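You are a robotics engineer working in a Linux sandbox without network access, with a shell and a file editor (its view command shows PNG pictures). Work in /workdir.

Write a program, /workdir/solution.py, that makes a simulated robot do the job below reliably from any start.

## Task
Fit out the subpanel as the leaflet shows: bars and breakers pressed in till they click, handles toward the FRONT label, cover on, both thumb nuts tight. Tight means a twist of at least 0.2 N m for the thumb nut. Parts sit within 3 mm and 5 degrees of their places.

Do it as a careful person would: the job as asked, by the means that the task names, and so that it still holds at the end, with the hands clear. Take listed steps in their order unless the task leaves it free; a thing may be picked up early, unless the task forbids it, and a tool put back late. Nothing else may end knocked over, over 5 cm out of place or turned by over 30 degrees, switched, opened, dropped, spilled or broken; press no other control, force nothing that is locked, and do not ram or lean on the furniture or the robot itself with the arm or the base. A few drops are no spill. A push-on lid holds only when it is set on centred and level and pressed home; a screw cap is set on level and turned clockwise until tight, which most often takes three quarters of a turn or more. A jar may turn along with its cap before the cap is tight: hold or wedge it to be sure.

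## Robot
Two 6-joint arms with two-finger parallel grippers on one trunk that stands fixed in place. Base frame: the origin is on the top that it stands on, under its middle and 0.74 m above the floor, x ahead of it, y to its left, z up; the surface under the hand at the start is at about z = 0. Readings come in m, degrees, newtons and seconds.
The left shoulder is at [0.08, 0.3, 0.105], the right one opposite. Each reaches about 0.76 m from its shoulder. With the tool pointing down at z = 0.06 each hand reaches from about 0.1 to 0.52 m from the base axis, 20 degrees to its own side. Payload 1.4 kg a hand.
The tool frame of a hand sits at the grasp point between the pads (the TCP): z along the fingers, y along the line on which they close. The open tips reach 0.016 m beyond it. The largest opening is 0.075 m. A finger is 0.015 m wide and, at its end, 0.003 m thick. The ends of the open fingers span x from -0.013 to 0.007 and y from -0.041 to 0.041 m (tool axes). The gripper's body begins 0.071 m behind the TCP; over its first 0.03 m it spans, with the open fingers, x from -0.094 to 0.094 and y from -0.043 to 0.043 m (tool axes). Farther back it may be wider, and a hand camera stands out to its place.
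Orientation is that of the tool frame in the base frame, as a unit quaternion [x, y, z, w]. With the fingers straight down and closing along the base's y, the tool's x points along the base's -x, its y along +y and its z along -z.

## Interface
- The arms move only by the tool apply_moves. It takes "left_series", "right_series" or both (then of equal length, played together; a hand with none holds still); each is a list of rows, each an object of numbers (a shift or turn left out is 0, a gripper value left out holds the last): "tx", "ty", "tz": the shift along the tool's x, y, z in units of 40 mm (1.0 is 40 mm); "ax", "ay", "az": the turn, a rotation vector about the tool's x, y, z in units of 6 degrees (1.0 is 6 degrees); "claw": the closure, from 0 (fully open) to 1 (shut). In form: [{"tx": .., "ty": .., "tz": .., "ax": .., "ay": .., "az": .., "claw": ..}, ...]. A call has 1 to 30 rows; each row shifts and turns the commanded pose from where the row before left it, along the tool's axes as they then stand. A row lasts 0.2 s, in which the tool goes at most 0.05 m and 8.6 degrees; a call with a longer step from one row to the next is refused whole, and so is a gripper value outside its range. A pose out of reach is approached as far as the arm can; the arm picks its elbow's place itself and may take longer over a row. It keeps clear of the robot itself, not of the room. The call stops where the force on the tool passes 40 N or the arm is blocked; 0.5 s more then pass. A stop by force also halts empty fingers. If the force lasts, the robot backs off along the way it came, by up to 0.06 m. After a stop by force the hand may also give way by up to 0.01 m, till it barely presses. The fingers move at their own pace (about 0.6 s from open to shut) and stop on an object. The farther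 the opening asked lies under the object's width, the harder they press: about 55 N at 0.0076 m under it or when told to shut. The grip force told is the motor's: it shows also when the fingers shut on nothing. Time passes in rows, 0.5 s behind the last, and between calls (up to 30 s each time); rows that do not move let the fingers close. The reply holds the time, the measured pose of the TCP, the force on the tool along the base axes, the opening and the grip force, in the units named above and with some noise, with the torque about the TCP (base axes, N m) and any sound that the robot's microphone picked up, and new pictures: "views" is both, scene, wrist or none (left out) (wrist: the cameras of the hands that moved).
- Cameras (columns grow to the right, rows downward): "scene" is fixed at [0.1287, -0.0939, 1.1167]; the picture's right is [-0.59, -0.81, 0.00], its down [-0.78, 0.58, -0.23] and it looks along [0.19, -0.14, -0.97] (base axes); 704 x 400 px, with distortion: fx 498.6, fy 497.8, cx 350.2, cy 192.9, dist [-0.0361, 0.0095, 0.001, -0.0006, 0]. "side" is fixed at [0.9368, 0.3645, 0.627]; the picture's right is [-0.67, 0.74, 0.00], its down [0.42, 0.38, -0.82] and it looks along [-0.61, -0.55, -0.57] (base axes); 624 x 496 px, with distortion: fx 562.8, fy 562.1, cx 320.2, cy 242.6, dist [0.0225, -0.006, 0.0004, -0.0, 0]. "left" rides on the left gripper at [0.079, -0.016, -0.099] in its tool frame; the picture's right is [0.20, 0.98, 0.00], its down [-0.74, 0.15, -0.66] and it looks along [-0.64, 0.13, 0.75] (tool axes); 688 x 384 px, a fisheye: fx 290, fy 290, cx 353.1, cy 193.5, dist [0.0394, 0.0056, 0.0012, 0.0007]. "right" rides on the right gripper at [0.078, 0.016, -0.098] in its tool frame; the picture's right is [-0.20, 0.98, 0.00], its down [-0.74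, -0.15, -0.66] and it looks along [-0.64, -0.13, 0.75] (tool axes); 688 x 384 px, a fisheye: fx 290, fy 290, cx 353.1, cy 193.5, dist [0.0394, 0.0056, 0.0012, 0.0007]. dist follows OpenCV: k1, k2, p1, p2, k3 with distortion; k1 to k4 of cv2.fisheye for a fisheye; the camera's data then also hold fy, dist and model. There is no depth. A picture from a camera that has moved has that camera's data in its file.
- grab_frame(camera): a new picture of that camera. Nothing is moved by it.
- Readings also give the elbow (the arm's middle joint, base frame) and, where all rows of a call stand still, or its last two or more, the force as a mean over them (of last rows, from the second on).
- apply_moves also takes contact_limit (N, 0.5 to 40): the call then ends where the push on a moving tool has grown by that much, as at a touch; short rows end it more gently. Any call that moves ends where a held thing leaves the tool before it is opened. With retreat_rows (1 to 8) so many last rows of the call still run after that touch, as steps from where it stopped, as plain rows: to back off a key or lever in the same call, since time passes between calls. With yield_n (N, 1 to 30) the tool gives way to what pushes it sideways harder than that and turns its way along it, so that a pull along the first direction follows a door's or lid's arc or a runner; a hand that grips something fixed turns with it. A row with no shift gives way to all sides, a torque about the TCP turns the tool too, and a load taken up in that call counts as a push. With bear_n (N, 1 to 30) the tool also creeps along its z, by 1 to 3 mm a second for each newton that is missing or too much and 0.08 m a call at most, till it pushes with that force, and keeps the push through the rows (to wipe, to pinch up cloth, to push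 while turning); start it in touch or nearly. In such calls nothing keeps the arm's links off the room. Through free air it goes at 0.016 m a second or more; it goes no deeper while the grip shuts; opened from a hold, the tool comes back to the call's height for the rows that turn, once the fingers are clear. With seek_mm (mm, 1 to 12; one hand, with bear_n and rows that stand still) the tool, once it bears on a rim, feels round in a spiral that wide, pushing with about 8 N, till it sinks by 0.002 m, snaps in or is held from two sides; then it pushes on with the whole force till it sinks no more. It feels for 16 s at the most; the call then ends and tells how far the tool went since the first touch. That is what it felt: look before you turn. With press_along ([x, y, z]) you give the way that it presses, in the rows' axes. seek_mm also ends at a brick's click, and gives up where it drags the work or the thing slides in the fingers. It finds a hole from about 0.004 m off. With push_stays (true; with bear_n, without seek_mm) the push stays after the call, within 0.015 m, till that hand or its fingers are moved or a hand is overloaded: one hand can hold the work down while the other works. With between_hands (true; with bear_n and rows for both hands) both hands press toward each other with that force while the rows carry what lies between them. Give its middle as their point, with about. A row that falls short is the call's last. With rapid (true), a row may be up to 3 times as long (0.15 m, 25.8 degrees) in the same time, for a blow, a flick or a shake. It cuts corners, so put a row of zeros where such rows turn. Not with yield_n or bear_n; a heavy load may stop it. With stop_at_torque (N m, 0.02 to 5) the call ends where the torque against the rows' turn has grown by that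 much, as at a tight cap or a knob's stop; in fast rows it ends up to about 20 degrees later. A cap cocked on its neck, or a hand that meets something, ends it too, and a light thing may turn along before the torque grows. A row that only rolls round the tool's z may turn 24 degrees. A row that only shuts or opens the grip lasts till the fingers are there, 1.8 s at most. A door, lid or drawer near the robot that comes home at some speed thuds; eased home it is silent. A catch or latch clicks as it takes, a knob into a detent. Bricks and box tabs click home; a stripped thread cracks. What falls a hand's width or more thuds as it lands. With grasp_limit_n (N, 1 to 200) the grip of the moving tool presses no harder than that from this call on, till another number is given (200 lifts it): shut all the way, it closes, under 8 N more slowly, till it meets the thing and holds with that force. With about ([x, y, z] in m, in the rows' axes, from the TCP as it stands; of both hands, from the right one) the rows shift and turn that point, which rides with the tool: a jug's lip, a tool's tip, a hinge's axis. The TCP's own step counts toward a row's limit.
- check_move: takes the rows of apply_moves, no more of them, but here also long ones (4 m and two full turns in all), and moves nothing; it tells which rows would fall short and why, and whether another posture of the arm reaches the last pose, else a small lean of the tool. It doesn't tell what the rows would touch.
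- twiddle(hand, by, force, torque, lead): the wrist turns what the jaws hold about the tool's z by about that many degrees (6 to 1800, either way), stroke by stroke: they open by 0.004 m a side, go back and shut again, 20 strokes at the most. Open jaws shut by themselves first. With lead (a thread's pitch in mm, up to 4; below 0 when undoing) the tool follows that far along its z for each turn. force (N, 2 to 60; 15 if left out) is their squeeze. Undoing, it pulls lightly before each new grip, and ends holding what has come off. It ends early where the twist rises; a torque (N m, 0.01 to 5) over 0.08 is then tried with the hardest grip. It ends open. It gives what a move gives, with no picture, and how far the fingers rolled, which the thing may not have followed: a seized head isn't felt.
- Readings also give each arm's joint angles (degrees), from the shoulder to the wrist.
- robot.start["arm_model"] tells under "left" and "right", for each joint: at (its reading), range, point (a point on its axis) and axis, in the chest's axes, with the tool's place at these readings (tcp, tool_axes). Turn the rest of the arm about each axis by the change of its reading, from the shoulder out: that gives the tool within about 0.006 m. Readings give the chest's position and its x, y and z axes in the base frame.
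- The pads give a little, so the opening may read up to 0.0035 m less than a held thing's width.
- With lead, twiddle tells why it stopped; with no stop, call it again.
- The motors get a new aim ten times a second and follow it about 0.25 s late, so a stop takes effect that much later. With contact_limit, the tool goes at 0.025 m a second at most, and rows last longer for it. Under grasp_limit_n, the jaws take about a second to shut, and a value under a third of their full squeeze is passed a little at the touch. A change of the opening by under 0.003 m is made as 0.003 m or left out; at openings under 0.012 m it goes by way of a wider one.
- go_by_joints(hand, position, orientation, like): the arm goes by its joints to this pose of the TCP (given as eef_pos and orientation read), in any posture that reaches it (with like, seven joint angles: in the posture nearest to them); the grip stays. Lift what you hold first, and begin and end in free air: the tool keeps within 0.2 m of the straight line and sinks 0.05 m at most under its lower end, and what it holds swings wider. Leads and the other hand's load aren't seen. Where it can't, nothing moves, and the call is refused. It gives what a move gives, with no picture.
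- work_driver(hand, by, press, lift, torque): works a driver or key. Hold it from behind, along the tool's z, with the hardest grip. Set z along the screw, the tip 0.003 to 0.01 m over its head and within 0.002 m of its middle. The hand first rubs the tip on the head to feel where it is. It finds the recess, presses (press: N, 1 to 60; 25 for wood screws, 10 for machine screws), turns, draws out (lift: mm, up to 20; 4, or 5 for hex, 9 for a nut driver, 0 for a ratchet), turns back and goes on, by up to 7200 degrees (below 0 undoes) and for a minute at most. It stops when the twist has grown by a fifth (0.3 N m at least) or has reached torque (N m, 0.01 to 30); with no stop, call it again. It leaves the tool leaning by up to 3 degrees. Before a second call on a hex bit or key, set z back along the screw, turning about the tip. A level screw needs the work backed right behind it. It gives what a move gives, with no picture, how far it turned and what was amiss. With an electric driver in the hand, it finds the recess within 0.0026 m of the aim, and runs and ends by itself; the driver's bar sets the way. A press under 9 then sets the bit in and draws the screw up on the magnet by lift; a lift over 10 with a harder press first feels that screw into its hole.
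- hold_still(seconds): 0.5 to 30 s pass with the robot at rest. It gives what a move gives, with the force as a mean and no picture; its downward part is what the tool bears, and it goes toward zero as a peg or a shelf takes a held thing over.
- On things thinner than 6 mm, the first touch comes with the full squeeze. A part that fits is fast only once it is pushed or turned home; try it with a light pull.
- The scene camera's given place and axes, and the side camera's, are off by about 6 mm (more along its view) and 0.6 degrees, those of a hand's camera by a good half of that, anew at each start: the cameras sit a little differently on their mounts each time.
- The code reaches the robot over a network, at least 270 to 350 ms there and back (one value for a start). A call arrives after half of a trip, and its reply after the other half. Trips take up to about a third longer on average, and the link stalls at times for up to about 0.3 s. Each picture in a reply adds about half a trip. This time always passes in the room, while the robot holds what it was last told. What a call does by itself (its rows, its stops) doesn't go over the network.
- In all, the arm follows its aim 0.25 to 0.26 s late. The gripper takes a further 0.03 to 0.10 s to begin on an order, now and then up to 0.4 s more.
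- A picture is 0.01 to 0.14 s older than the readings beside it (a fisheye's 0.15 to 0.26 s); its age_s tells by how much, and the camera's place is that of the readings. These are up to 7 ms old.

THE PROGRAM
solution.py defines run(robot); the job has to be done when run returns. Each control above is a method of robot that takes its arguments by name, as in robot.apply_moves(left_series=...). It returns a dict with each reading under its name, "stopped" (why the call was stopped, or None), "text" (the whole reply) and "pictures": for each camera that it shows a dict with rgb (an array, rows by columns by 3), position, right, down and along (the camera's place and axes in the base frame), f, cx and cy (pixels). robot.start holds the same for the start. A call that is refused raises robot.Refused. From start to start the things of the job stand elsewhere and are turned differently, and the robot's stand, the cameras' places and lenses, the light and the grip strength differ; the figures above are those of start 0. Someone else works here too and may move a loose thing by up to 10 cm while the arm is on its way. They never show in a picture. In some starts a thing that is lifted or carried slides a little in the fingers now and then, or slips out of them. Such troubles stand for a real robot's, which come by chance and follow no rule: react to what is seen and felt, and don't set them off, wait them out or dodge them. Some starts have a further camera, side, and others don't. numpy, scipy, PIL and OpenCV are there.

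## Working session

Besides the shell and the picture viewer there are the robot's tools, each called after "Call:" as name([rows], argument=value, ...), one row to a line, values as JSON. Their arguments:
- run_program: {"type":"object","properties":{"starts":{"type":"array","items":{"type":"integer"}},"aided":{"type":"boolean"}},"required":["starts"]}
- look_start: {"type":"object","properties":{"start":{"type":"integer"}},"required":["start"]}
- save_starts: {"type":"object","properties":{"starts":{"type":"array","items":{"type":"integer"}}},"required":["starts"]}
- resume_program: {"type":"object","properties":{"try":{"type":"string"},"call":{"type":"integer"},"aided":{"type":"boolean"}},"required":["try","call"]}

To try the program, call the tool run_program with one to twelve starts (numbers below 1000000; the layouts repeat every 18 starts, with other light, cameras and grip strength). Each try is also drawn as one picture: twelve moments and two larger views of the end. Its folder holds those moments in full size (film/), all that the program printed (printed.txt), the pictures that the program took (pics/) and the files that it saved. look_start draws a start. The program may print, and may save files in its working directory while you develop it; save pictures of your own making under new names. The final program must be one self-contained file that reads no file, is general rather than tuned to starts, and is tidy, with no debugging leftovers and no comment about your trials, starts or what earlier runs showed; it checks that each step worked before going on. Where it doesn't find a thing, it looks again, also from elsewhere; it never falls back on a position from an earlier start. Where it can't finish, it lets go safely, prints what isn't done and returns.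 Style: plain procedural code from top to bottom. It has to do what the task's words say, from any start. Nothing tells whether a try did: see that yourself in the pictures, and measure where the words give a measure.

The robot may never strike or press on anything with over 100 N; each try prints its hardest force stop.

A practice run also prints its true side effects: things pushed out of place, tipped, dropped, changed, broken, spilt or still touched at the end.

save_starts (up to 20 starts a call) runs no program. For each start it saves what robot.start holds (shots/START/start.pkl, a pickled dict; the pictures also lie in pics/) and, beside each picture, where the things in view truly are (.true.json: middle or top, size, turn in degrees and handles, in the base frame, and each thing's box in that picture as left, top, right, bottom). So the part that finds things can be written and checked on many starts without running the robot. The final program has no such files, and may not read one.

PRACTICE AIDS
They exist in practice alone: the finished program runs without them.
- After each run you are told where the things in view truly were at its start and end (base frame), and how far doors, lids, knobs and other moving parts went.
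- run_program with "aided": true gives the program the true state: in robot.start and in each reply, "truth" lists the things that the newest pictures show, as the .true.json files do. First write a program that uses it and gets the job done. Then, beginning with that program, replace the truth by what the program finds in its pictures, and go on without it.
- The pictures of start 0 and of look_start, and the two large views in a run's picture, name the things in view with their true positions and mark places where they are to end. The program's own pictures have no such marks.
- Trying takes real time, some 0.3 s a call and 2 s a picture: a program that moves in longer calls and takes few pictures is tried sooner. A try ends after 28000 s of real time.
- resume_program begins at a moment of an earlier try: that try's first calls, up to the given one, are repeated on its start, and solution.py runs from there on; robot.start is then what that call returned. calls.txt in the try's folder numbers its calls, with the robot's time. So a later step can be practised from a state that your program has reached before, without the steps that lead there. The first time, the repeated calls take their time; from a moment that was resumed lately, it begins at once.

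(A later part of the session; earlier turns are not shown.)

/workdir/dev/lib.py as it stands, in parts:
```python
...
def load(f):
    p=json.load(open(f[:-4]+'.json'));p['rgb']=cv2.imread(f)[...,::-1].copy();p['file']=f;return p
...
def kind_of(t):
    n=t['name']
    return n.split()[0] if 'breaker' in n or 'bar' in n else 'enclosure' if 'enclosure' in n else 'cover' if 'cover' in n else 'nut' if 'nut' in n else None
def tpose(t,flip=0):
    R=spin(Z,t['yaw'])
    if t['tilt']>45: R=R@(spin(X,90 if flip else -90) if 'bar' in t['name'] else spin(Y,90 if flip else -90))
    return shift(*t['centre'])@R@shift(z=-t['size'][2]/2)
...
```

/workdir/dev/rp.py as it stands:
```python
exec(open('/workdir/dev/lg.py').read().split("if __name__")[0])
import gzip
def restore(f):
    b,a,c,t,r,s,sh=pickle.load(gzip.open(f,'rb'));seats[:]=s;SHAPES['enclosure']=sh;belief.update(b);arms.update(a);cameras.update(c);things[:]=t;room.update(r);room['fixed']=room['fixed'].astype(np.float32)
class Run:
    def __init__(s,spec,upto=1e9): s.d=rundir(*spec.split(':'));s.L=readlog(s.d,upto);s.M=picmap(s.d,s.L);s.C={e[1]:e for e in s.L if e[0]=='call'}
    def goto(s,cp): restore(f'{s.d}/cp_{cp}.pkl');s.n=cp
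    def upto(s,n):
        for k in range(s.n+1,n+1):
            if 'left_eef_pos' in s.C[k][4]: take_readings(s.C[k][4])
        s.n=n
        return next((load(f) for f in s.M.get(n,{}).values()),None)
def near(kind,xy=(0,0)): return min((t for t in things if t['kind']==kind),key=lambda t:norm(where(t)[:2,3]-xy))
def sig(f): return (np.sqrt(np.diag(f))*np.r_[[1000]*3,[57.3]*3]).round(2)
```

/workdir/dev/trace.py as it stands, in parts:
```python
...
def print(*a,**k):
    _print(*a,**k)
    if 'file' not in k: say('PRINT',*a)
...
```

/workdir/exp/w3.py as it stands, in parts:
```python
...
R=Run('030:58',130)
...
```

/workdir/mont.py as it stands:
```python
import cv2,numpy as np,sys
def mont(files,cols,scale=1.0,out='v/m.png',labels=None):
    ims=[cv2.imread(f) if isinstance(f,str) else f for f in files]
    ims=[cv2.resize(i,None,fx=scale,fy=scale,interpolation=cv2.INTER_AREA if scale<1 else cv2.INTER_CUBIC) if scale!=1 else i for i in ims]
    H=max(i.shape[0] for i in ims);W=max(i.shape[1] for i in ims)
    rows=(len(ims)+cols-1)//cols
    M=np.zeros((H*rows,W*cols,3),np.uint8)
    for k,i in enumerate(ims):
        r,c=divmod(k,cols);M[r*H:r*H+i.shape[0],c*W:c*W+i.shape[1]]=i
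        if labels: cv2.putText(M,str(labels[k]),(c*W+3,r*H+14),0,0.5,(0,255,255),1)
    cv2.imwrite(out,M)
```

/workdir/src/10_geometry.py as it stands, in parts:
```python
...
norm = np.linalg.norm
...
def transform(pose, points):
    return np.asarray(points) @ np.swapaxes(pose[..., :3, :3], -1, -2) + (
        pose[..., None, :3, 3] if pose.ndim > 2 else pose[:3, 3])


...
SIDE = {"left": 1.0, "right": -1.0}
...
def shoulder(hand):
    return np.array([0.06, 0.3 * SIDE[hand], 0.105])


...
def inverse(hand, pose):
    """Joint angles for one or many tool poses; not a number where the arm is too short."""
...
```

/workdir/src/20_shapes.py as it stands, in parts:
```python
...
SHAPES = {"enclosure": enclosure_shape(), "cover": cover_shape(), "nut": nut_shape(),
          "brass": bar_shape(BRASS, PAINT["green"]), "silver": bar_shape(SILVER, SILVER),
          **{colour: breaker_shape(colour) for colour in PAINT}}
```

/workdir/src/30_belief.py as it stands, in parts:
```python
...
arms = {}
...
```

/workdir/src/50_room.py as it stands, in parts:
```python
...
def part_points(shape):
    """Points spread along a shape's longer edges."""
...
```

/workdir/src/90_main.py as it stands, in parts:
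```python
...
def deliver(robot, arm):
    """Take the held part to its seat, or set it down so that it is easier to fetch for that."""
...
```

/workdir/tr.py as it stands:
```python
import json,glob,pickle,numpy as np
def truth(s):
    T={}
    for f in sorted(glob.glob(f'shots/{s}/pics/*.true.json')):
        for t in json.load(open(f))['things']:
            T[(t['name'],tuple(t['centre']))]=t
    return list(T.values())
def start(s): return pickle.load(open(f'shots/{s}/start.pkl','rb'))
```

```bash
cd /workdir && cat dev/lg.py | head -60; cat dev/hooks.py; ls exp | head -100
```

```text
exec(open('/workdir/dev/lib.py').read())
def rundir(n,s=None): return sorted(glob.glob(f'/workdir/runs/{int(n):03d}_start{"*" if s is None else s}'))[0]
def readlog(d,upto=1e9):
    L=[]
    with open(d+'/log.pkl','rb') as f:
        while True:
            try: L.append(pickle.load(f))
            except Exception: return L
            if L[-1][0]=='call' and L[-1][1]>upto: return L
def picmap(d,L):
    F=sorted(glob.glob(d+'/pics/*.png'),key=lambda f:int(os.path.basename(f).split('_')[0]));M={0:{}};Q={}
    for f in F:
        n,cam=os.path.basename(f)[:-4].split('_')[:2]
        if int(n)==0: M[0][cam]=f
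        else: Q.setdefault(cam,[]).append(f)
    for e in L:
        if e[0]=='call':
            for cam in e[4].get('cams',[]):
                if Q.get(cam): M.setdefault(e[1],{})[cam]=Q[cam].pop(0)
    return M
def view(specs,cols=2,z=1.1,box=None,out='v/m1.png',plain=False,on=None,r=70):
    """specs: list of (dir, calls); on='bra' crops round that kind's fit."""
    ims=[];lab=[]
    for d,calls in specs:
        L=readlog(d,max(calls));M=picmap(d,L)
        for c in calls:
            for cam,f in M.get(c,{}).items():
                E=[e for e in L if e[0]=='fit' and e[1]==c and e[2]==cam];p=load(f);b=box
                if on:
                    e=[e for e in E if e[3].startswith(on)];e=min(e,key=lambda e:norm(e[4]['pose'][:3,3])) if e else None
                    m=project(p,transform(e[4]['pose'],e[4]['edges']['points'].mean(0))) if e else np.array([344,200]);m=np.clip(m,(r*1.3,r),(688-r*1.3,384-r));b=(m[0]-r*1.3,m[1]-r,m[0]+r*1.3,m[1]+r)
                for pl in ((True,False) if plain=='both' else (plain,)):
                    ims.append(draw(p,[] if pl else [e[4] for e in E],z,b));lab.append(f'{c} {cam[0]} '+' '.join(f"{e[3][:2]}{e[4]['support']:.2f}" for e in E))
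    mont(ims,cols,1,out,lab)
if __name__=='__main__' and sys.argv[0].endswith('lg.py'):
    A=sys.argv[1:];specs=[]
    while A and '=' not in A[0]: specs.append((rundir(*A[0].split(':')),[int(x) for x in A[1].split(',')]));A=A[2:]
    view(specs,**eval('dict('+' '.join(A)+')'))

# ================= development hooks =================
import pickle as _pk, time as _tm
np.set_printoptions(precision=2,suppress=True,linewidth=200)
_LOG=[];_N=[0];_FITS=[]
def mm(T): t=to_twist(T);return np.r_[t[:3]*1000,np.degrees(t[3:])].round(2)
def kind_of(t):
    n=t['name']
    return n.split()[0] if 'breaker' in n or 'bar' in n else 'enclosure' if 'enclosure' in n else 'cover' if 'cover' in n else 'nut' if 'nut' in n else None
def tpose(t,flip=0):
    R=spin(Z,t['yaw'])
    if t['tilt']>45: R=R@(spin(X,90 if flip else -90) if 'bar' in t['name'] else spin(Y,90 if flip else -90))
    return shift(*t['centre'])@R@shift(z=-t['size'][2]/2)
class _Spy:
    def __init__(s,robot): s._r=robot;s.start=robot.start;s.Refused=robot.Refused;_pk.dump(('start',{a:b for a,b in robot.start.items() if a!='pictures'}),open('log.pkl','ab'))
    def __getattr__(s,name):
        f=getattr(s._r,name)
        def g(**k):
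            r=f(**k);_N[0]+=1
            for c,p in r.get('pictures',{}).items(): p['call']=_N[0];p['name']=c
            with open('log.pkl','ab') as o: _pk.dump(('call',_N[0],name,k,dict({a:b for a,b in r.items() if a!='pictures'},cams=list(r.get('pictures',{})))),o)
            return r
        return g
_sight=sight
def sight(picture,camera,frame,*a,**k):
    fit=_sight(picture,camera,frame,*a,**k)
    if fit:
        with open('log.pkl','ab') as o: _pk.dump(('fit',picture.get('call',0),picture.get('name'),frame.get('kind','hand'),dict(fit,edges=dict(points=fit['edges']['points'].astype(np.float32)))),o)
    return fit
G.pkl
G3.pkl
GB.pkl
GF.pkl
aim1.py
arm1.py
arm2.py
arm3.py
bars.py
bars2.py
base0.py
cal3s.pkl
cams4.pkl
cams4b.pkl
cm1.py
col1.py
cov1.py
cov2.pkl
cov2.py
cov3.py
d1.py
d2.py
d3.py
det0.py
det1.py
dr0.py
dr1.py
dr2.py
dr3.py
enc.py
fin1.py
fin2.py
fin3.py
fl1.py
fl2.py
fr1.py
geo1.py
geo2.py
geo3.py
geo4.py
geo5.py
geo6.py
geo7.py
geo8.py
geo9.py
hand2.py
id1.py
miss.py
nt1.py
nt2.py
nt3.py
nu5.py
ot1.pkl
ot1.py
ot2.py
ot3.py
ot4.py
parts.py
pl1.py
pl2.py
pl3.py
pose_0.pkl
pose_1.pkl
pose_10.pkl
pose_11.pkl
pose_13.pkl
pose_14.pkl
pose_15.pkl
pose_16.pkl
pose_17.pkl
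pose_18.pkl
pose_19.pkl
pose_2.pkl
pose_20.pkl
pose_3.pkl
pose_4.pkl
pose_5.pkl
pose_8.pkl
pose_9.pkl
self1.py
self2.py
self3.py
st1.py
sv.pkl
sv0.py
sv1.py
sv2.py
sv3.py
sv4.py
sv5.py
sv6.py
sv7.py
sv_t.pkl
sv_var.py
t.py
t1.py
vb.pkl
vis0.py
w1.py
w2.py
```

```bash
cd /workdir && cat dev/lib.py | head -40; cat > exp/rr.py <<'E'
# faithful replay of a stretch of a try:  Replay(spec,cp)
exec(open('/workdir/dev/rp.py').read())
class Refused(Exception): pass
class Replay:
    Refused=Refused
    def __init__(s,spec,cp,upto=1e9):
        s.R=Run(spec,upto);s.R.goto(cp);s.n=cp;s.end=upto
    def _next(s,name,k):
        s.n+=1
        if s.n>s.end: raise SystemExit
        e=s.R.C[s.n];r=dict(e[4]);r['pictures']={c:load(f) for c,f in s.R.M.get(s.n,{}).items()}
        if e[2]!=name or any(len(v)!=len(e[3].get(a,[])) for a,v in k.items() if a.endswith('series')): print('DIVERGED',s.n,name)
        return r
    def __getattr__(s,name): return lambda **k:s._next(name,k)
E
cat > exp/cv4.py <<'E'
exec(open('/workdir/exp/rr.py').read())
rb=Replay('031:69',531,557)
_move=move
def move(robot,arm,way,step=.035,load=None,**k):
    way=np.atleast_2d(way);j0=arm['joints'].copy();s0=arm['sag'].copy()
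    r=_move(robot,arm,way,step,load,**k)
    print(rb.n,'want',way[-1].round(2),'\n    from',j0.round(2),'\n    got-want',(arm['joints']-way[-1]).round(2),'aim-got',(inverse(arm['hand'],arm['aim'])-arm['joints']).round(2),'sag',s0.round(2),'adrift',arm['adrift'])
    return r
arm=arms['right']
try: deliver(rb,arm)
except Setback as e: print(e)
E
OMP_NUM_THREADS=1 python exp/cv4.py
```

```text
import sys,glob,json,pickle,time,os
sys.path.insert(0,'/workdir')
for _f in sorted(glob.glob('/workdir/src/*.py')): exec(compile(open(_f).read(),_f,'exec'))
np.set_printoptions(precision=3,suppress=True,linewidth=170)
from mont import mont
from tr import truth,start
def load(f):
    p=json.load(open(f[:-4]+'.json'));p['rgb']=cv2.imread(f)[...,::-1].copy();p['file']=f;return p
def mm(T): t=to_twist(T);return np.r_[t[:3]*1000,np.degrees(t[3:])].round(2)
def kind_of(t):
    n=t['name']
    return n.split()[0] if 'breaker' in n or 'bar' in n else 'enclosure' if 'enclosure' in n else 'cover' if 'cover' in n else 'nut' if 'nut' in n else None
def tpose(t,flip=0):
    R=spin(Z,t['yaw'])
    if t['tilt']>45: R=R@(spin(X,90 if flip else -90) if 'bar' in t['name'] else spin(Y,90 if flip else -90))
    return shift(*t['centre'])@R@shift(z=-t['size'][2]/2)
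def draw(pic,fits,z=2,box=None,gam=.6):
    im=cv2.resize((255*(pic['rgb'][...,::-1]/255.)**gam).astype(np.uint8),None,fx=z,fy=z,interpolation=cv2.INTER_CUBIC)
    for f in fits:
        if not f: continue
        P=project(pic,transform(f['pose'],f['edges']['points']))
        for q,a in zip((P+.5)*z-.5,f['agreed']): cv2.circle(im,(int(q[0]*16),int(q[1]*16)),9 if z<3 else 14,((0,255,255) if f.get('good',1) else (255,255,0)) if a>.4 else (255,0,255),-1,cv2.LINE_AA,4)
    return im if box is None else im[int(box[1]*z):int(box[3]*z),int(box[0]*z):int(box[2]*z)]
532 want [ 12.34 -13.97 117.2   76.28  -0.3  -80.57] 
    from [  8.6   25.06  93.5   56.29  -1.06 -84.24] 
    got-want [ 0.34 -1.27 -0.37 -0.17  0.17  0.17] aim-got [-0.39 -0.2   0.22  0.51 -0.21 -0.17] sag [-0.07 -1.02 -0.55  0.54 -0.05 -0.1 ] adrift False
534 want [ 12.03 -14.49 120.6   73.31  -0.33 -80.64] 
    from [ 12.68 -15.25 116.84  76.12  -0.12 -80.4 ] 
    got-want [ 0.06  0.27  0.27 -0.7   0.25 -0.33] aim-got [-0.32  0.42 -0.05  1.21 -0.48 -0.04] sag [-0.16  0.25 -0.18  0.71 -0.07 -0.19] adrift False
536 want [ 11.9  -14.62 117.95  76.11  -0.23 -80.68] 
    from [ 12.09 -14.21 120.88  72.6   -0.07 -80.97] 
    got-want [ 0.12  0.19  0.05 -0.79  0.09 -0.03] aim-got [-0.44 -0.67 -0.91  2.4  -0.57  0.34] sag [-0.22 -0.03 -0.45  1.41 -0.33  0.13] adrift False
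537 want [ 11.93 -14.64 120.66  73.4   -0.26 -80.61] 
    from [ 12.02 -14.43 118.01  75.32  -0.14 -80.71] 
    got-want [ 0.09 -0.33 -0.16 -0.32  0.07 -0.11] aim-got [-0.53 -0.34  0.06  2.32 -0.64  0.44] sag [-0.34 -0.22 -0.51  2.2  -0.42  0.17] adrift False
539 want [ 11.93 -14.66 117.89  76.34  -0.23 -80.65] 
    from [ 11.92 -14.98 120.5   73.09  -0.17 -80.69] 
    got-want [-0.04  0.54  0.13 -0.94 -0.08  0.14] aim-got [-0.36  0.03 -0.87  3.66 -0.56  0.3 ] sag [-0.43  0.11 -0.34  2.52 -0.49  0.27] adrift False
540 want [ 11.96 -14.55 120.6   73.62  -0.27 -80.63] 
    from [ 11.9  -14.12 118.01  75.4   -0.31 -80.51] 
    got-want [-0.09 -0.08 -0.73  0.1  -0.04 -0.08] aim-got [-0.23 -0.8   0.66  3.16 -0.21  0.04] sag [-0.42 -0.42 -0.47  3.46 -0.41  0.13] adrift False
542 want [ 11.87 -14.54 117.77  76.5   -0.18 -80.75] 
    from [ 11.87 -14.67 119.92  73.7   -0.31 -80.71] 
    got-want [-0.24  0.25  0.37 -1.1   0.   -0.3 ] aim-got [-0.09 -0.15 -0.51  4.67 -0.22  0.36] sag [-0.33 -0.35  0.26  3.36 -0.36  0.21] adrift False
543 want [ 11.89 -14.44 120.48  73.79  -0.16 -80.73] 
    from [ 11.63 -14.29 118.14  75.39  -0.18 -81.05] 
    got-want [-0.06 -0.66 -0.28 -0.18 -0.11 -0.18] aim-got [-0.16 -0.38  0.57  4.45 -0.15  0.83] sag [-0.32 -0.6  -0.11  4.47 -0.37  0.48] adrift False
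545 want [ 12.11 -14.28 123.96  70.16  -0.16 -80.7 ] 
    from [ 11.83 -15.11 120.21  73.63  -0.26 -80.91] 
    got-want [-0.35  0.16  0.26  0.56 -0.02 -0.17] aim-got [ 0.2   0.36  0.31  3.89 -0.12  1.  ] sag [-0.26  0.07  0.17  4.65 -0.29  0.66] adrift False
547 want [ 12.08 -14.15 121.12  73.07  -0.1  -80.73] 
    from [ 11.89 -13.94 124.28  70.75  -0.23 -80.82] 
    got-want [ 0.06  0.1   0.05 -0.22 -0.07  0.11] aim-got [ 0.14 -0.64 -0.54  4.51 -0.05  0.89] sag [ 0.1  -0.09 -0.09  4.09 -0.27  0.83] adrift False
548 want [ 12.12 -13.96 123.72  70.27  -0.1  -80.7 ] 
    from [ 12.14 -14.05 121.18  72.85  -0.17 -80.61] 
    got-want [ 0.04  0.05  0.22  0.75 -0.03  0.1 ] aim-got [-0.04  0.21  0.04  3.36 -0.02  0.45] sag [ 0.04 -0.19 -0.14  4.31 -0.2   0.72] adrift False
550 want [ 12.04 -14.03 121.02  73.19  -0.02 -80.81] 
    from [ 12.16 -13.9  123.95  71.01  -0.13 -80.59] 
    got-want [ 0.09 -0.01  0.08 -0.31  0.03  0.02] aim-got [-0.16 -0.68 -0.84  4.07 -0.05  0.43] sag [ 0.02 -0.24 -0.36  3.56 -0.17  0.62] adrift False
551 want [ 12.04 -13.86 123.61  70.4   -0.03 -80.81] 
    from [ 12.13 -14.05 121.1   72.88   0.01 -80.79] 
    got-want [-0.14  0.08 -0.16  0.89 -0.05 -0.07] aim-got [-0.02  0.14  0.12  2.78 -0.3   0.58] sag [-0.06 -0.23 -0.44  3.87 -0.2   0.6 ] adrift False
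553 want [ 11.69 -13.9  120.96  73.25  -0.01 -80.93] 
    from [ 11.89 -13.8  123.5   71.27  -0.09 -80.89] 
    got-want [ 0.09 -0.1   0.13 -0.39  0.01  0.  ] aim-got [-0.11 -0.67 -0.81  3.57 -0.01  0.47] sag [ 0.08 -0.31 -0.28  2.98 -0.15  0.64] adrift False
554 want [ 11.73 -13.75 123.55  70.46   0.   -80.9 ] 
    from [ 11.78 -14.   121.09  72.86  -0.   -80.93] 
    got-want [-0.17 -0.1   0.02  0.74  0.07  0.01] aim-got [ 0.06  0.33 -0.03  2.43 -0.22  0.76] sag [-0.01 -0.22 -0.41  3.37 -0.16  0.64] adrift False
556 want [ 11.83 -13.22 125.9   67.75   0.07 -80.93] 
    from [ 11.62 -13.74 123.6   71.22   0.05 -80.89] 
    got-want [-0.14 -0.09 -1.08  2.34  0.01  0.03] aim-got [ 0.4   0.42  1.05  0.09 -0.11  0.43] sag [ 0.16 -0.12 -0.43  2.63 -0.17  0.62] adrift False
557 want [ 11.93 -12.91 127.51  65.83   0.07 -80.91] 
    from [ 11.69 -13.3  124.82  70.09   0.08 -80.9 ] 
    got-want [ 0.37 -1.52 -1.71  3.09 -0.6   0.62] aim-got [-0.12  1.21  2.07 -1.79  0.81  0.17] sag [ 0.16 -0.12 -0.43  2.63 -0.17  0.62] adrift False
the cover does not go over its studs
```

```bash
cd /workdir && cat > exp/t.py <<'E'
exec(open('/workdir/exp/rr.py').read())
R=Run('031:69',560)
for c in (532,534,536,537,539,542,543,545,547,548):
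    print(c,[l for l in R.C[c][4]['text'].splitlines() if l.split(':')[0] not in R.C[c][4] and not l.startswith('chest')],R.C[c][4]['right_wrist_torque'],R.C[c][4]['right_force'])
E
OMP_NUM_THREADS=1 python exp/t.py; cat src/75_planning.py src/60_grasps.py
```

```text
532 [] [-0.02, -0.17, -0.04] [0.2, -0.7, -2.7]
534 [] [-0.03, -0.25, 0.03] [-1.1, 1.0, -3.0]
536 [] [0.02, -0.28, 0.02] [0.5, 0.4, -5.9]
537 [] [0.0, -0.17, 0.02] [1.5, 0.5, -1.9]
539 [] [0.03, -0.34, -0.03] [0.1, 0.5, -4.7]
542 [] [-0.02, -0.4, -0.04] [-0.4, 0.1, -5.5]
543 [] [0.0, -0.32, -0.08] [3.1, 0.6, -2.3]
545 [] [0.03, -0.23, -0.01] [2.3, 0.5, -2.6]
547 [] [-0.02, -0.5, 0.03] [0.3, -0.6, -5.3]
548 [] [-0.01, -0.25, -0.05] [0.7, -0.5, -3.7]
# ---------------------------------------------------------------- planning
# A part goes to its seat at once where one grasp suits both ends. Else it is first set down, turned,
# tipped up or nearer, as often as it takes.

BAR_CORNER = np.array([0.04, 0.0049, 0.0])
BAR_PITCH, BAR_ROLL = 7, 20
SKEWS = np.array([0.0, -6, 6, -12, 12, -18, 18])
PINCH = shift(z=0.011)  # where the fingertips bear, in the tool frame
STOP_COST = 1.2
PLAYS = (0.008, 0.012, 0.017)  # how much wider than a part the fingers may open where there is little room


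def is_due(part):
    """Whether a part belongs to the leaflet's first unfinished step."""
    step = min(seat["step"] for seat in seats if not seat["done"])
    return any(seat["kind"] == part["kind"] and seat["step"] == step for seat in seats)


def tipped(goal, pitch, roll, inset=(0, 0, 0), yaw=0.0):
    """A bar's pose in the enclosure, tipped up about its leading corner, which lies so far inside and above its place."""
    signs = goal["corner"]
    corner = BAR_CORNER * signs
    return (goal["seat"]["pose"] @ shift(*corner + np.multiply(inset, (0, 0, 1) - signs))
            @ spin(Z, yaw * signs[X] * signs[Y]) @ spin(Y, pitch * signs[X]) @ spin(X, -roll * signs[Y])
            @ shift(*-corner) @ goal["turn"])


def way_in(goal):
    """Poses in the enclosure through which a part has to pass."""
    pose, kind = goal["pose"], goal["seat"]["kind"]
    if kind in BARS:
        return [pose, *(tipped(goal, BAR_PITCH, BAR_ROLL, (0.003, 0.003, rise)) for rise in (0, 0.02))]
    if kind == "nut":
        return [shift(z=0.025) @ pose, pose @ spin(Z, -120)]
    return [pose, shift(z=0.06 if kind in PAINT else 0.03) @ pose]


def seat_goals(part):
    """The open seats for a part, each with every turn in which it may sit there.

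    A bar may go in with either end first; the signs of its leading corner say which. That corner faces the breakers.
    """
    turns = {"nut": range(0, 360, 30), "brass": (0, 180), "silver": (0, 180)}.get(part["kind"], (0,))
    if part["kind"] == "cover":
        turns = (180 * ((inv(where(enclosure())) @ where(part))[X, X] < 0),)
    return [{"seat": seat, "turn": spin(Z, turn), "pose": seat["pose"] @ spin(Z, turn),
             "corner": np.array([end, -np.sign(seat["pose"][Y, 3]), 0.0])}
            for seat in seats if seat["kind"] == part["kind"] and not seat["part"]
            for turn in turns for end in ((1, -1) if part["kind"] in BARS else (1,))]


def resting_places(part):
    """Poses in which a part could be set down: on free spots among places where things have been seen to stand."""
    ground = np.array(room["ground"] + [shoulder(hand)[:2] for hand in SIDE])
    table = widen(draw_blocks([np.c_[ground, np.ones(len(ground))]]), 0.03) > 0
    clearance = cv2.distanceTransform((table & (height_map(part) == 0)).astype(np.uint8), cv2.DIST_L2, 5) * CELL
    spots = places_around((0.33, 0), (0.2, 0.7), 0.01)
    reach = np.min([norm(spots - shoulder(hand)[:2], axis=1) for hand in SIDE], 0)
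    merits = np.minimum(clearance[cells(spots)], 0.09) - norm(spots - where(part)[:2, 3], axis=1) / 20
    merits[(clearance[cells(spots)] < part["shape"]["radius"] + 0.008) | (reach < 0.15) | (reach > 0.45)] = -1
    for other in loose_parts():
        merits[(norm(spots - where(other)[:2, 3], axis=1) < 0.13) & is_due(other) & (not is_due(part))] = -1
    for spot in room["shunned"]:
        merits[norm(spots - spot, axis=1) < 0.04] = -1
    chosen = []
    while len(chosen) < 30 and merits.max() > -1:
        chosen.append(spots[merits.argmax()])
        merits[norm(spots - chosen[-1], axis=1) < 0.045] = -1
    return np.array([shift(*spot) @ spin(Z, yaw) @ stance for spot in chosen for yaw in range(0, 360, 20)
                     for stance in STANCES[part["kind"]]]).reshape(-1, 4, 4)


def obstacles(part):
    """Height maps with ever wider margins, each with the cost of cutting into it."""
    heights = height_map(part)
    maps = [(widen(heights, margin), price) for margin, price in ((0.003, np.inf), (0.007, 0.8), (0.014, 0.3))]
    return maps + [(widen(heights * (heights > 0.2), 0.04), 2.0)]


def tool_costs(arm, poses, points, maps, elbow_room=0.015):
    """What it costs to have the hand at these poses: more where it is cramped, infinite where it can't be."""
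    costs = np.where(np.abs(poses[:, Z, Y]) < 0.35, np.arccos(np.clip(-poses[:, Z, Z], -1, 1)) / 2, np.inf)
    costs[poses[:, Z, 3] + (poses[:, Z, :3] @ points.T).min(1) < 0.001] = np.inf
    fine = np.flatnonzero(np.isfinite(costs))
    if len(fine):
        joints = joints_for(arm, poses[fine])
        spare = room_in_joints(joints)
        costs[fine] += np.where(spare > 1.5, 0.008 * np.maximum(12 - spare, 0) ** 2, np.inf)
        fine, joints = fine[spare > 1.5], joints[spare > 1.5]
        spare = self_clearance(arm, joints, points) - elbow_room
        costs[fine] += np.where(spare > 0, 70 * np.maximum(0.02 - spare, 0), np.inf)
        for heights, price in maps:
            gaps = np.minimum(headroom(heights, poses[fine], points), arm_headroom(arm, joints, heights))
            costs[fine[gaps < 0.001]] += price
    return costs


def table_costs(arm, grasp, poses, maps):
    """What it costs to take up or set down a part at each of these poses with a grasp."""
    tools, points = poses @ grasp["pose"], hand_points(arm["hand"], grasp["opening"])
    return tool_costs(arm, tools.reshape(-1, 4, 4), points, maps).reshape(tools.shape[:-2])


def seat_costs(arm, grasp, goals, maps):
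    """What it costs to put a part into each of these seats with a grasp."""
    if not grasp["final"] or not goals:
        return np.full(len(goals), np.inf)
    poses = where(enclosure()) @ np.array([way_in(goal) for goal in goals])
    points = hand_points(arm["hand"], grasp["width"])
    costs = tool_costs(arm, poses.reshape(-1, 4, 4) @ grasp["pose"], points[points[:, Z] < -0.03], maps, -0.005)
    reach = norm(poses[:, 0, :2, 3] - shoulder(arm["hand"])[:2], axis=1)
    tried = [penalty(goal["seat"], arm, grasp) for goal in goals]
    return costs.reshape(len(goals), -1).max(1) + 2 * np.abs(reach - 0.25) + tried + 1.5 * grasp["steep"]


def penalty(subject, arm, grasp):
    """What speaks against an arm and a grasp, where they have failed with this part or seat before."""
    return sum(0.3 * (hand == arm["hand"]) * (1 + 2 * (number == grasp["number"])) for hand, number in subject["failures"])


def skewed(grasp):
    """The grasp, and the same with the fingers leaning sideways, which reaches farther."""
    return grasp["pose"] @ PINCH @ spin(X, SKEWS) @ shift(z=-np.abs(SKEWS) * 1e-4) @ inv(PINCH)


def is_thin(grasp):
    """Whether shutting the fingers rolls a part into line with them."""
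    return grasp["width"] < 0.02


def leaning(part, poses, lean):
    """Poses on the table in which a part is tipped by so much, and drops back when it is let go."""
    poses = poses @ shift(*part["shape"]["middle"]) @ spin(Y, lean) @ shift(*-part["shape"]["middle"])
    return shift(z=-transform(poses, part["shape"]["points"])[..., Z].min(-1)) @ poses


def prospects(part, maps, at_once):
    """What is left to do with a part: from each way of holding it, with or without a stop, and from each stop.

    The hand can't turn a nut by a whole quarter on the table, so a nut may be let go a little short of its stance.
    """
    goals = seat_goals(part)
    ways = [(arm, grasp) for arm in arms.values() for grasp in GRASPS[part["kind"]] if grasp["final"] or not at_once]
    places = np.zeros((0, 4, 4)) if at_once else resting_places(part)
    leans = np.array([0, -15, 15] if part["kind"] == "nut" else [0])
    stops = np.concatenate([leaning(part, places, lean) for lean in leans])
    resting = np.array([table_costs(arm, grasp, stops, maps) for arm, grasp in ways])
    onward = seating = np.array([seat_costs(arm, grasp, goals, maps).min(initial=np.inf) for arm, grasp in ways])
    for _ in range(4):
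        from_places = (resting[:, :len(places)] + onward[:, None]).min(0)
        from_stops = (STOP_COST + from_places + np.abs(leans)[:, None] / 30).ravel()
        stopping = (resting + from_stops).min(1, initial=np.inf)
        onward = np.minimum(seating, stopping)
    return {"ways": ways, "seating": seating, "stopping": stopping, "stops": stops, "from stops": from_stops}


def plan_for(part, at_once):
    """The cheapest way to begin with a part: its arm, its grasp, how the fingers lean and, for a nut, from which side."""
    maps = obstacles(part)
    ahead = prospects(part, maps, at_once)
    sides = spin(Z, np.arange(0.0, 360, 15 if part["kind"] == "nut" else 360))
    totals = []
    for (arm, grasp), seating, stopping in zip(ahead["ways"], ahead["seating"], ahead["stopping"]):
        straight = (is_thin(grasp) | (np.abs(SKEWS) < 10)) & is_due(part)
        taking = table_costs(arm, {**grasp, "pose": skewed(grasp)}, where(part) @ sides[:, None], maps)
        totals.append(taking + np.abs(SKEWS) / 12 + 2 * penalty(part, arm, grasp) + 0.3 * is_parked(arm)
                      + np.where(straight, min(seating, stopping), stopping))
    way, side, skew = np.unravel_index(np.argmin(totals), np.shape(totals))
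    arm, grasp = ahead["ways"][way]
    return {"cost": np.min(totals), "part": part, "arm": arm, "grasp": grasp, "approach": skewed(grasp)[skew],
            "side": sides[side]}


def makeshifts(part, arm, grasp, play, maps, random):
    """Ways to begin with a part, by a grasp that is shifted, leaned and narrowed at random, that all but fit."""
    shape, grasp = part["shape"], {**grasp, "opening": min(grasp["width"] + play, 0.075)}
    changes = random.normal(size=(4, 200)) * random.random(200)
    x, z, tilt, skew = changes * np.c_[[shape["radius"] / 2, shape["radius"] / 3, 20, 35 if is_thin(grasp) else 12]]
    pinches = grasp["pose"] @ PINCH @ shift(x, 0, z) @ spin(Y, tilt)
    hold = depths_inside(shape, transform(pinches, np.outer((-1, 1), (0, grasp["width"] / 2 - 0.003, 0)))).min(1)
    poses, points = pinches @ spin(X, skew) @ inv(PINCH), hand_points(arm["hand"], grasp["opening"])
    tools = where(part) @ poses
    costs = tool_costs(arm, tools, points, maps[3:]) + penalty(part, arm, grasp) + norm(changes, axis=0) / 2
    for k in np.flatnonzero(np.isfinite(costs) & (hold > -0.001)):
        gap, wide_gap = (min(headroom(heights, tools[k, None], points)[0], 0.002) for heights, _ in maps[:2])
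        clear = -depths_inside(shape, transform(poses[k], points)).max()
        if clear > 0.004 and gap > -0.004:
            comfort = 400 * min(hold[k], 0.003) + 500 * gap + 100 * max(wide_gap, -0.015) + 300 * min(clear, 0.008)
            yield {"cost": costs[k] - comfort, "part": part, "arm": arm, "grasp": grasp, "approach": poses[k],
                   "side": np.eye(4)}


def makeshift_plan(parts):
    """The plan for one of these parts where they are so hemmed in that no proper grasp fits; or None."""
    plans = []
    for part in parts:
        random, maps = np.random.default_rng(len(part["failures"]) + len(room["refuted"])), obstacles(part)
        ahead, maps = prospects(part, maps, at_once=False), [(height_map(part), 0.0), *maps]
        for ((arm, grasp), stopping), play in itertools.product(zip(ahead["ways"], ahead["stopping"]), PLAYS):
            if np.isfinite(stopping):
                plans += [{**plan, "cost": plan["cost"] + stopping / 4}
                          for plan in makeshifts(part, arm, grasp, play, maps, random)]
    return min(plans, key=lambda plan: plan["cost"], default=None)


def choose_plan(parts):
    """The plan to follow next for one of these parts; None if no hand can get at any of them."""
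    for at_once, limit in ((True, STOP_COST + 0.3), (False, np.inf)):
        best = min((plan_for(part, at_once) for part in parts), key=lambda plan: plan["cost"], default=None)
        if best and best["cost"] < limit:
            return best
    return None


def grasp_in_use(arm):
    """The grasp as the part truly lies in the fingers; it is final only if it is close to one that is."""
    pose = inv(arm["holds"]["pose"])
    misses = [np.hypot(*np.divide(apart(pose, grasp["pose"]), (0.008, 14))) for grasp in GRASPS[arm["holds"]["kind"]]]
    nearest = GRASPS[arm["holds"]["kind"]][np.argmin(misses)]
    return {**nearest, "pose": pose, "final": nearest["final"] and min(misses) < 1}


def choose_goal(arm):
    """Where to take the held part: a seat with its turn, or else a pose on the table."""
    part, grasp = arm["holds"], grasp_in_use(arm)
    goals, maps = seat_goals(part) if is_due(part) else [], obstacles(part)
    costs = seat_costs(arm, grasp, goals, maps)
    if costs.min(initial=np.inf) > STOP_COST:
        ahead = prospects(part, maps, at_once=False)
        goals += [{"seat": None, "pose": stop} for stop in ahead["stops"]]
        costs = np.r_[costs, table_costs(arm, grasp, ahead["stops"], maps) + np.minimum(ahead["from stops"], 50)]
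    return goals[costs.argmin()] if np.isfinite(costs.min(initial=np.inf)) else {"seat": None, "pose": part["taken from"]}


# ---------------------------------------------------------------- grasps and seats

FINGERTIP = 0.0156
BARS = ("brass", "silver")


def depths_inside(shape, points):
    """How deep each point lies in a shape; negative outside."""
    return np.max([-(points @ s["planes"][:, :3].T + s["planes"][:, 3]).max(-1) for s in shape["solids"]], 0)


def grasps_about(kind, pinch, width, tilts, depths, final=-1):
    """Grasps that close along the y axis of a frame in the part, tilted about it, each as deep as it may go.

    Those tilted by no more than final will do to set the part into its seat.
    """
    grasps, opening = [], min(width + 0.017, 0.075)
    fingers = hand_points("right", opening)
    for tilt, flip in itertools.product(tilts, (0, 180)):
        for depth in depths if abs(tilt) < 20 or kind in PAINT else depths[-1:]:
            pose = pinch @ spin(Y, tilt) @ spin(Z, flip) @ DOWN @ shift(z=depth / 1000 - FINGERTIP)
            if depths_inside(SHAPES[kind], transform(pose, fingers)).max() < -0.0019:
                grasps.append({"pose": pose, "width": width, "opening": opening, "final": abs(tilt) <= final,
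                               "steep": abs(tilt) > 15})
                break
    return grasps


def grasps_for(kind):
    steep = [s * t for s in (-1, 1) for t in (10, 20, 30, 36, 42, 48, 55)]
    if kind in PAINT:
        width = 2 * SHAPES[kind]["points"][:, X].max()
        nose = grasps_about(kind, shift(z=0.0505), 0.044, [0, *steep, -70, 70, -90, 90], (8, 7, 6, 5, 4), 0)
        for grasp in nose[:2]:  # higher and off the middle, so that the fingers' flare clears the next breaker
            grasp["pose"] = grasp["pose"] @ shift(0.0035, 0, -0.0015)
        flanks = grasps_about(kind, shift(z=0.03) @ spin(Z, 90), width, range(-180, 180, 45), (6,))
        for s, (y, height) in itertools.product((-1, 1), ((0.014, 0.056), (0.0315, 0.04), (-0.0315, 0.04))):
            pinch = shift(s * (width / 2 - 0.0118), y, height / 2) @ spin(X, 90) @ spin(Y, s * 90)
            flanks += grasps_about(kind, pinch, height, (0, -25, 25), (5,))
        return nose + flanks
    if kind == "nut":
        return (grasps_about(kind, shift(z=0.01), 0.025, (0, -12, 12, -24, 24, -48, 48, -90, 90), (5, 3), 0)
                + grasps_about(kind, shift(z=0.01), 0.025, (-138, 138, 180), (0,)))
    if kind == "cover":
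        return [grasp for y in (-0.0585, 0.0585)
                for grasp in grasps_about(kind, shift(0, y, 0.011), 0.012, (0,), (5,), 0)]
    return (grasps_about(kind, shift(z=0.009), 0.01, [0, *steep, -140, 140, 180], (4, 2), 30)
            + grasps_about(kind, shift(0.0055, 0, 0.0082) @ spin(X, 90), 0.0165,
                           [side + t for side in (0, 180) for t in (0, *steep)], (3, 0)))


def list_seats():
    """Where each part belongs in the enclosure, in the order of the leaflet's steps."""
    places = [("brass", 0, shift(-0.03, -0.062, 0.0302)), ("silver", 0, shift(0.03, 0.062, 0.0302))]
    slots = 0
    for colour in BREAKER_ROW:
        wide = 2 if colour == "green" else 1
        places.append((colour, 1, shift((slots + wide / 2 - 6) * SLOT_PITCH / 1000, 0, 0.01)))
        slots += wide
    places += [("cover", 2, shift(z=0.052)), ("nut", 3, shift(-0.15, -0.064, 0.055)), ("nut", 3, shift(0.15, 0.064, 0.055))]
    return [{"kind": kind, "step": step, "pose": pose, "part": None, "done": False, "failures": []}
            for kind, step, pose in places]


GRASPS = {kind: [{**grasp, "number": number} for number, grasp in enumerate(grasps_for(kind))]
          for kind in SHAPES if kind != "enclosure"}
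```

```bash
cd /workdir && sed -n 55,125p src/20_shapes.py; cat > exp/t.py <<'E'
exec(open('/workdir/dev/lib.py').read())
import inspect as _i, tr
print(_i.getsource(tr)[:900])
P=part_points(SHAPES['cover'])
for s in range(18):
    try: T=truth(s)
    except Exception as e: print(s,e);continue
    out=[]
    for k in ('enclosure','cover'):
        t=[t for t in (T.values() if isinstance(T,dict) else T) if kind_of(t)==k]
        if not t: out.append((k,None));continue
        p=transform(tpose(t[0]),P)[:,:2]
        out.append((k,np.round(t[0]['centre'][:2],3).tolist(),round(t[0]['yaw']),round(min(norm(p-shoulder(h)[:2],axis=1).min() for h in SIDE),3)))
    print(s,out)
E
OMP_NUM_THREADS=1 python exp/t.py
```

```text
        solids += [box((-168, 168), (s * 82.1, s * 84.9), (0, 52), STEEL),
                   box((s * 165.2, s * 168), (-84.9, 84.9), (0, 52), STEEL),
                   solid([(x, s * y, z) for x in (-157.8, 157.8) for y, z in rail], BLACK),
                   post(s * 150, s * 64, 7.4, (4.4, 52), STEEL),
                   post(s * 150, s * 64, 3.1, (52, 66), SILVER)]
        for end in (-1, 1):
            x, y = s * 30 + end * 36.3, s * 62
            length = (x - 8.4, x + 8.4)
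            solids += [box(length, (y - 8.7, y + 8.7), (4.4, 30.2), colour),
                       box((x + end * 4, x + end * 8.4), (y - 8.7, y + 8.7), (30.2, 35), colour),
                       box(length, (y - 8.7, y - 5.3), (30.2, 35), colour),
                       box(length, (y + 5.3, y + 8.7), (30.2, 35), colour)]
    return assemble(solids)


def breaker_shape(colour):
    slots = (-SLOT_PITCH / 2, SLOT_PITCH / 2) if colour == "green" else (0.0,)
    extra = slots[-1]
    half = 11.8 + extra
    walls = [[(-half, 13), (-half, 2), (2 - half, 0)]]
    for x in slots:
        walls += [[(x + s * 1.5, 13), (x + s * 1.5, 2.5), (x + s * 3, 0)] for s in (-1, 1)]
    walls.append([(half, 13), (half, 2), (half - 2, 0)])
    feet = [solid([(x, y, z) for x, z in a + b for y in (-37, 37)], BLACK) for a, b in zip(walls[::2], walls[1::2])]
    return assemble(feet + [box((-half, half), (-37, 37), (13, 40), BLACK),
                            box((-half, half), (-21.9, 21.9), (40, 56.1), BLACK),
                            box((-10.5 - extra, 10.5 + extra), (-19.2, 5.5), (56.1, 56.4), PAINT[colour]),
                            box((-7 - extra, 7 + extra), (-14.6, -6.2), (56.1, 65.8), PAINT[colour]),
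                            box((-7.5, 7.5), (7.8, 18.7), (56.1, 56.4), WHITE)])


def bar_shape(metal, screws):
    solids = [box((-40, 40), (-4.9, 4.9), (0, 14.5), metal)]
    for x in np.arange(-3, 4) * 11.1:
        solids += [post(x, 0, 3.2, (14.5, 16.5), screws, 8),
                   solid([(x + a, y, 6.3 + b) for a, b in circle(2.05, 8) for y in (-5, 5)], (25, 25, 25))]
    return assemble(solids)


def cover_shape():
    solids = []
    for s in (-1, 1):
        solids += [box((-170, 170), (s * 23.1, s * 87), (0, 3), STEEL),
                   box((s * 154, s * 170), (-23.1, 23.1), (0, 3), STEEL),
                   box((-29.2, 29.2), (s * 52.6, s * 63.6), (3, 17.8), BLACK)]
    return assemble(solids)


def nut_shape():
    return assemble([post(0, 0, 12.55, (4.5, 16), BRASS, 18), post(0, 0, 7, (0, 4.5), BRASS),
                     post(0, 0, 2.7, (-0.1, 16.1), (20, 15, 5))])


# Sections of a finger in the tool frame: z, the span in x, and the span in y from its pad outward.
FINGER_SECTIONS = ((15.6, (-5.4, 6.5), (0.0, 2.7)), (-9.0, (-26.2, 6.2), (0.5, 7.1)),
                   (-43.5, (-58.7, 6.8), (3.2, 20.6)), (-60.0, (-94.0, 7.5), (3.2, 24.0)))


def gripper_shape(width):
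    solids = [box((-94, 12), (-66, 66), (-95, -57), FINGER)]
    for s in (-1, 1):
        sections = [[(x, s * (500 * width + y), z) for x in xs for y in ys] for z, xs, ys in FINGER_SECTIONS]
        solids += [solid(a + b, FINGER) for a, b in zip(sections, sections[1:])]
    return assemble(solids)


SHAPES = {"enclosure": enclosure_shape(), "cover": cover_shape(), "nut": nut_shape(),
          "brass": bar_shape(BRASS, PAINT["green"]), "silver": bar_shape(SILVER, SILVER),
          **{colour: breaker_shape(colour) for colour in PAINT}}


import json,glob,pickle,numpy as np
def truth(s):
    T={}
    for f in sorted(glob.glob(f'shots/{s}/pics/*.true.json')):
        for t in json.load(open(f))['things']:
            T[(t['name'],tuple(t['centre']))]=t
    return list(T.values())
def start(s): return pickle.load(open(f'shots/{s}/start.pkl','rb'))

0 [('enclosure', [0.296, -0.202], -91, np.float64(0.147)), ('cover', [0.497, -0.205], -91, np.float64(0.348))]
1 [('enclosure', [0.245, -0.34], -90, np.float64(0.098)), ('cover', [0.445, -0.34], -90, np.float64(0.298))]
2 [('enclosure', [0.247, -0.033], -92, np.float64(0.137)), ('cover', [0.478, -0.073], -90, np.float64(0.336))]
3 [('enclosure', [0.259, -0.042], -96, np.float64(0.136)), ('cover', [0.469, -0.029], -89, np.float64(0.34))]
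4 [('enclosure', [0.25, -0.283], -88, np.float64(0.104)), ('cover', [0.445, -0.29], -90, np.float64(0.298))]
5 [('enclosure', [0.28, -0.284], -94, np.float64(0.132)), ('cover', [0.495, -0.29], -90, np.float64(0.348))]
6 [('enclosure', [0.238, -0.197], -91, np.float64(0.089)), ('cover', [0.44, -0.191], -89, np.float64(0.295))]
7 [('enclosure', [0.264, -0.193], -94, np.float64(0.109)), ('cover', [0.483, -0.202], -90, np.float64(0.336))]
8 [('enclosure', [0.299, -0.292], -93, np.float64(0.151)), ('cover', [0.495, -0.29], -90, np.float64(0.348))]
9 [('enclosure', [0.21, -0.038], -93, np.float64(0.111)), ('cover', [0.437, -0.055], -100, np.float64(0.278))]
10 [('enclosure', [0.295, -0.29], -90, np.float64(0.148)), ('cover', [0.487, -0.317], -89, np.float64(0.34))]
11 [('enclosure', [0.236, -0.282], -89, np.float64(0.089)), ('cover', [0.445, -0.29], -90, np.float64(0.298))]
12 [('enclosure', [0.258, -0.34], -83, np.float64(0.105)), ('cover', [0.488, -0.349], -87, np.float64(0.338))]
13 [('enclosure', [0.253, -0.051], -87, np.float64(0.137)), ('cover', [0.45, -0.037], -89, np.float64(0.319))]
14 [('enclosure', [0.294, -0.029], -90, np.float64(0.178)), ('cover', [0.487, -0.045], -90, np.float64(0.35))]
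15 [('enclosure', [0.207, -0.302], -90, np.float64(0.06)), ('cover', [0.395, -0.29], -90, np.float64(0.248))]
16 [('enclosure', [0.3, -0.282], -89, np.float64(0.153)), ('cover', [0.494, -0.314], -91, np.float64(0.347))]
17 [('enclosure', [0.247, -0.183], -89, np.float64(0.102)), ('cover', [0.444, -0.179], -89, np.float64(0.299))]
```

```bash
cd /workdir && ls runs/031_start69/film | head -20; ls runs/031_start69/pics | grep -v right | head; ls runs/031_start69/*.png
```

```text
00_0s.png
01_59s.png
02_136s.png
03_268s.png
04_419s.png
05_646s.png
06_938s.png
07_1159s.png
08_1429s.png
09_1854s.png
10_2283s.png
11_2750s.png
000_left.json
000_left.png
000_scene.json
000_scene.png
000_side.json
000_side.png
007_scene.json
007_scene.png
011_left.json
011_left.png
runs/031_start69/film.png
```

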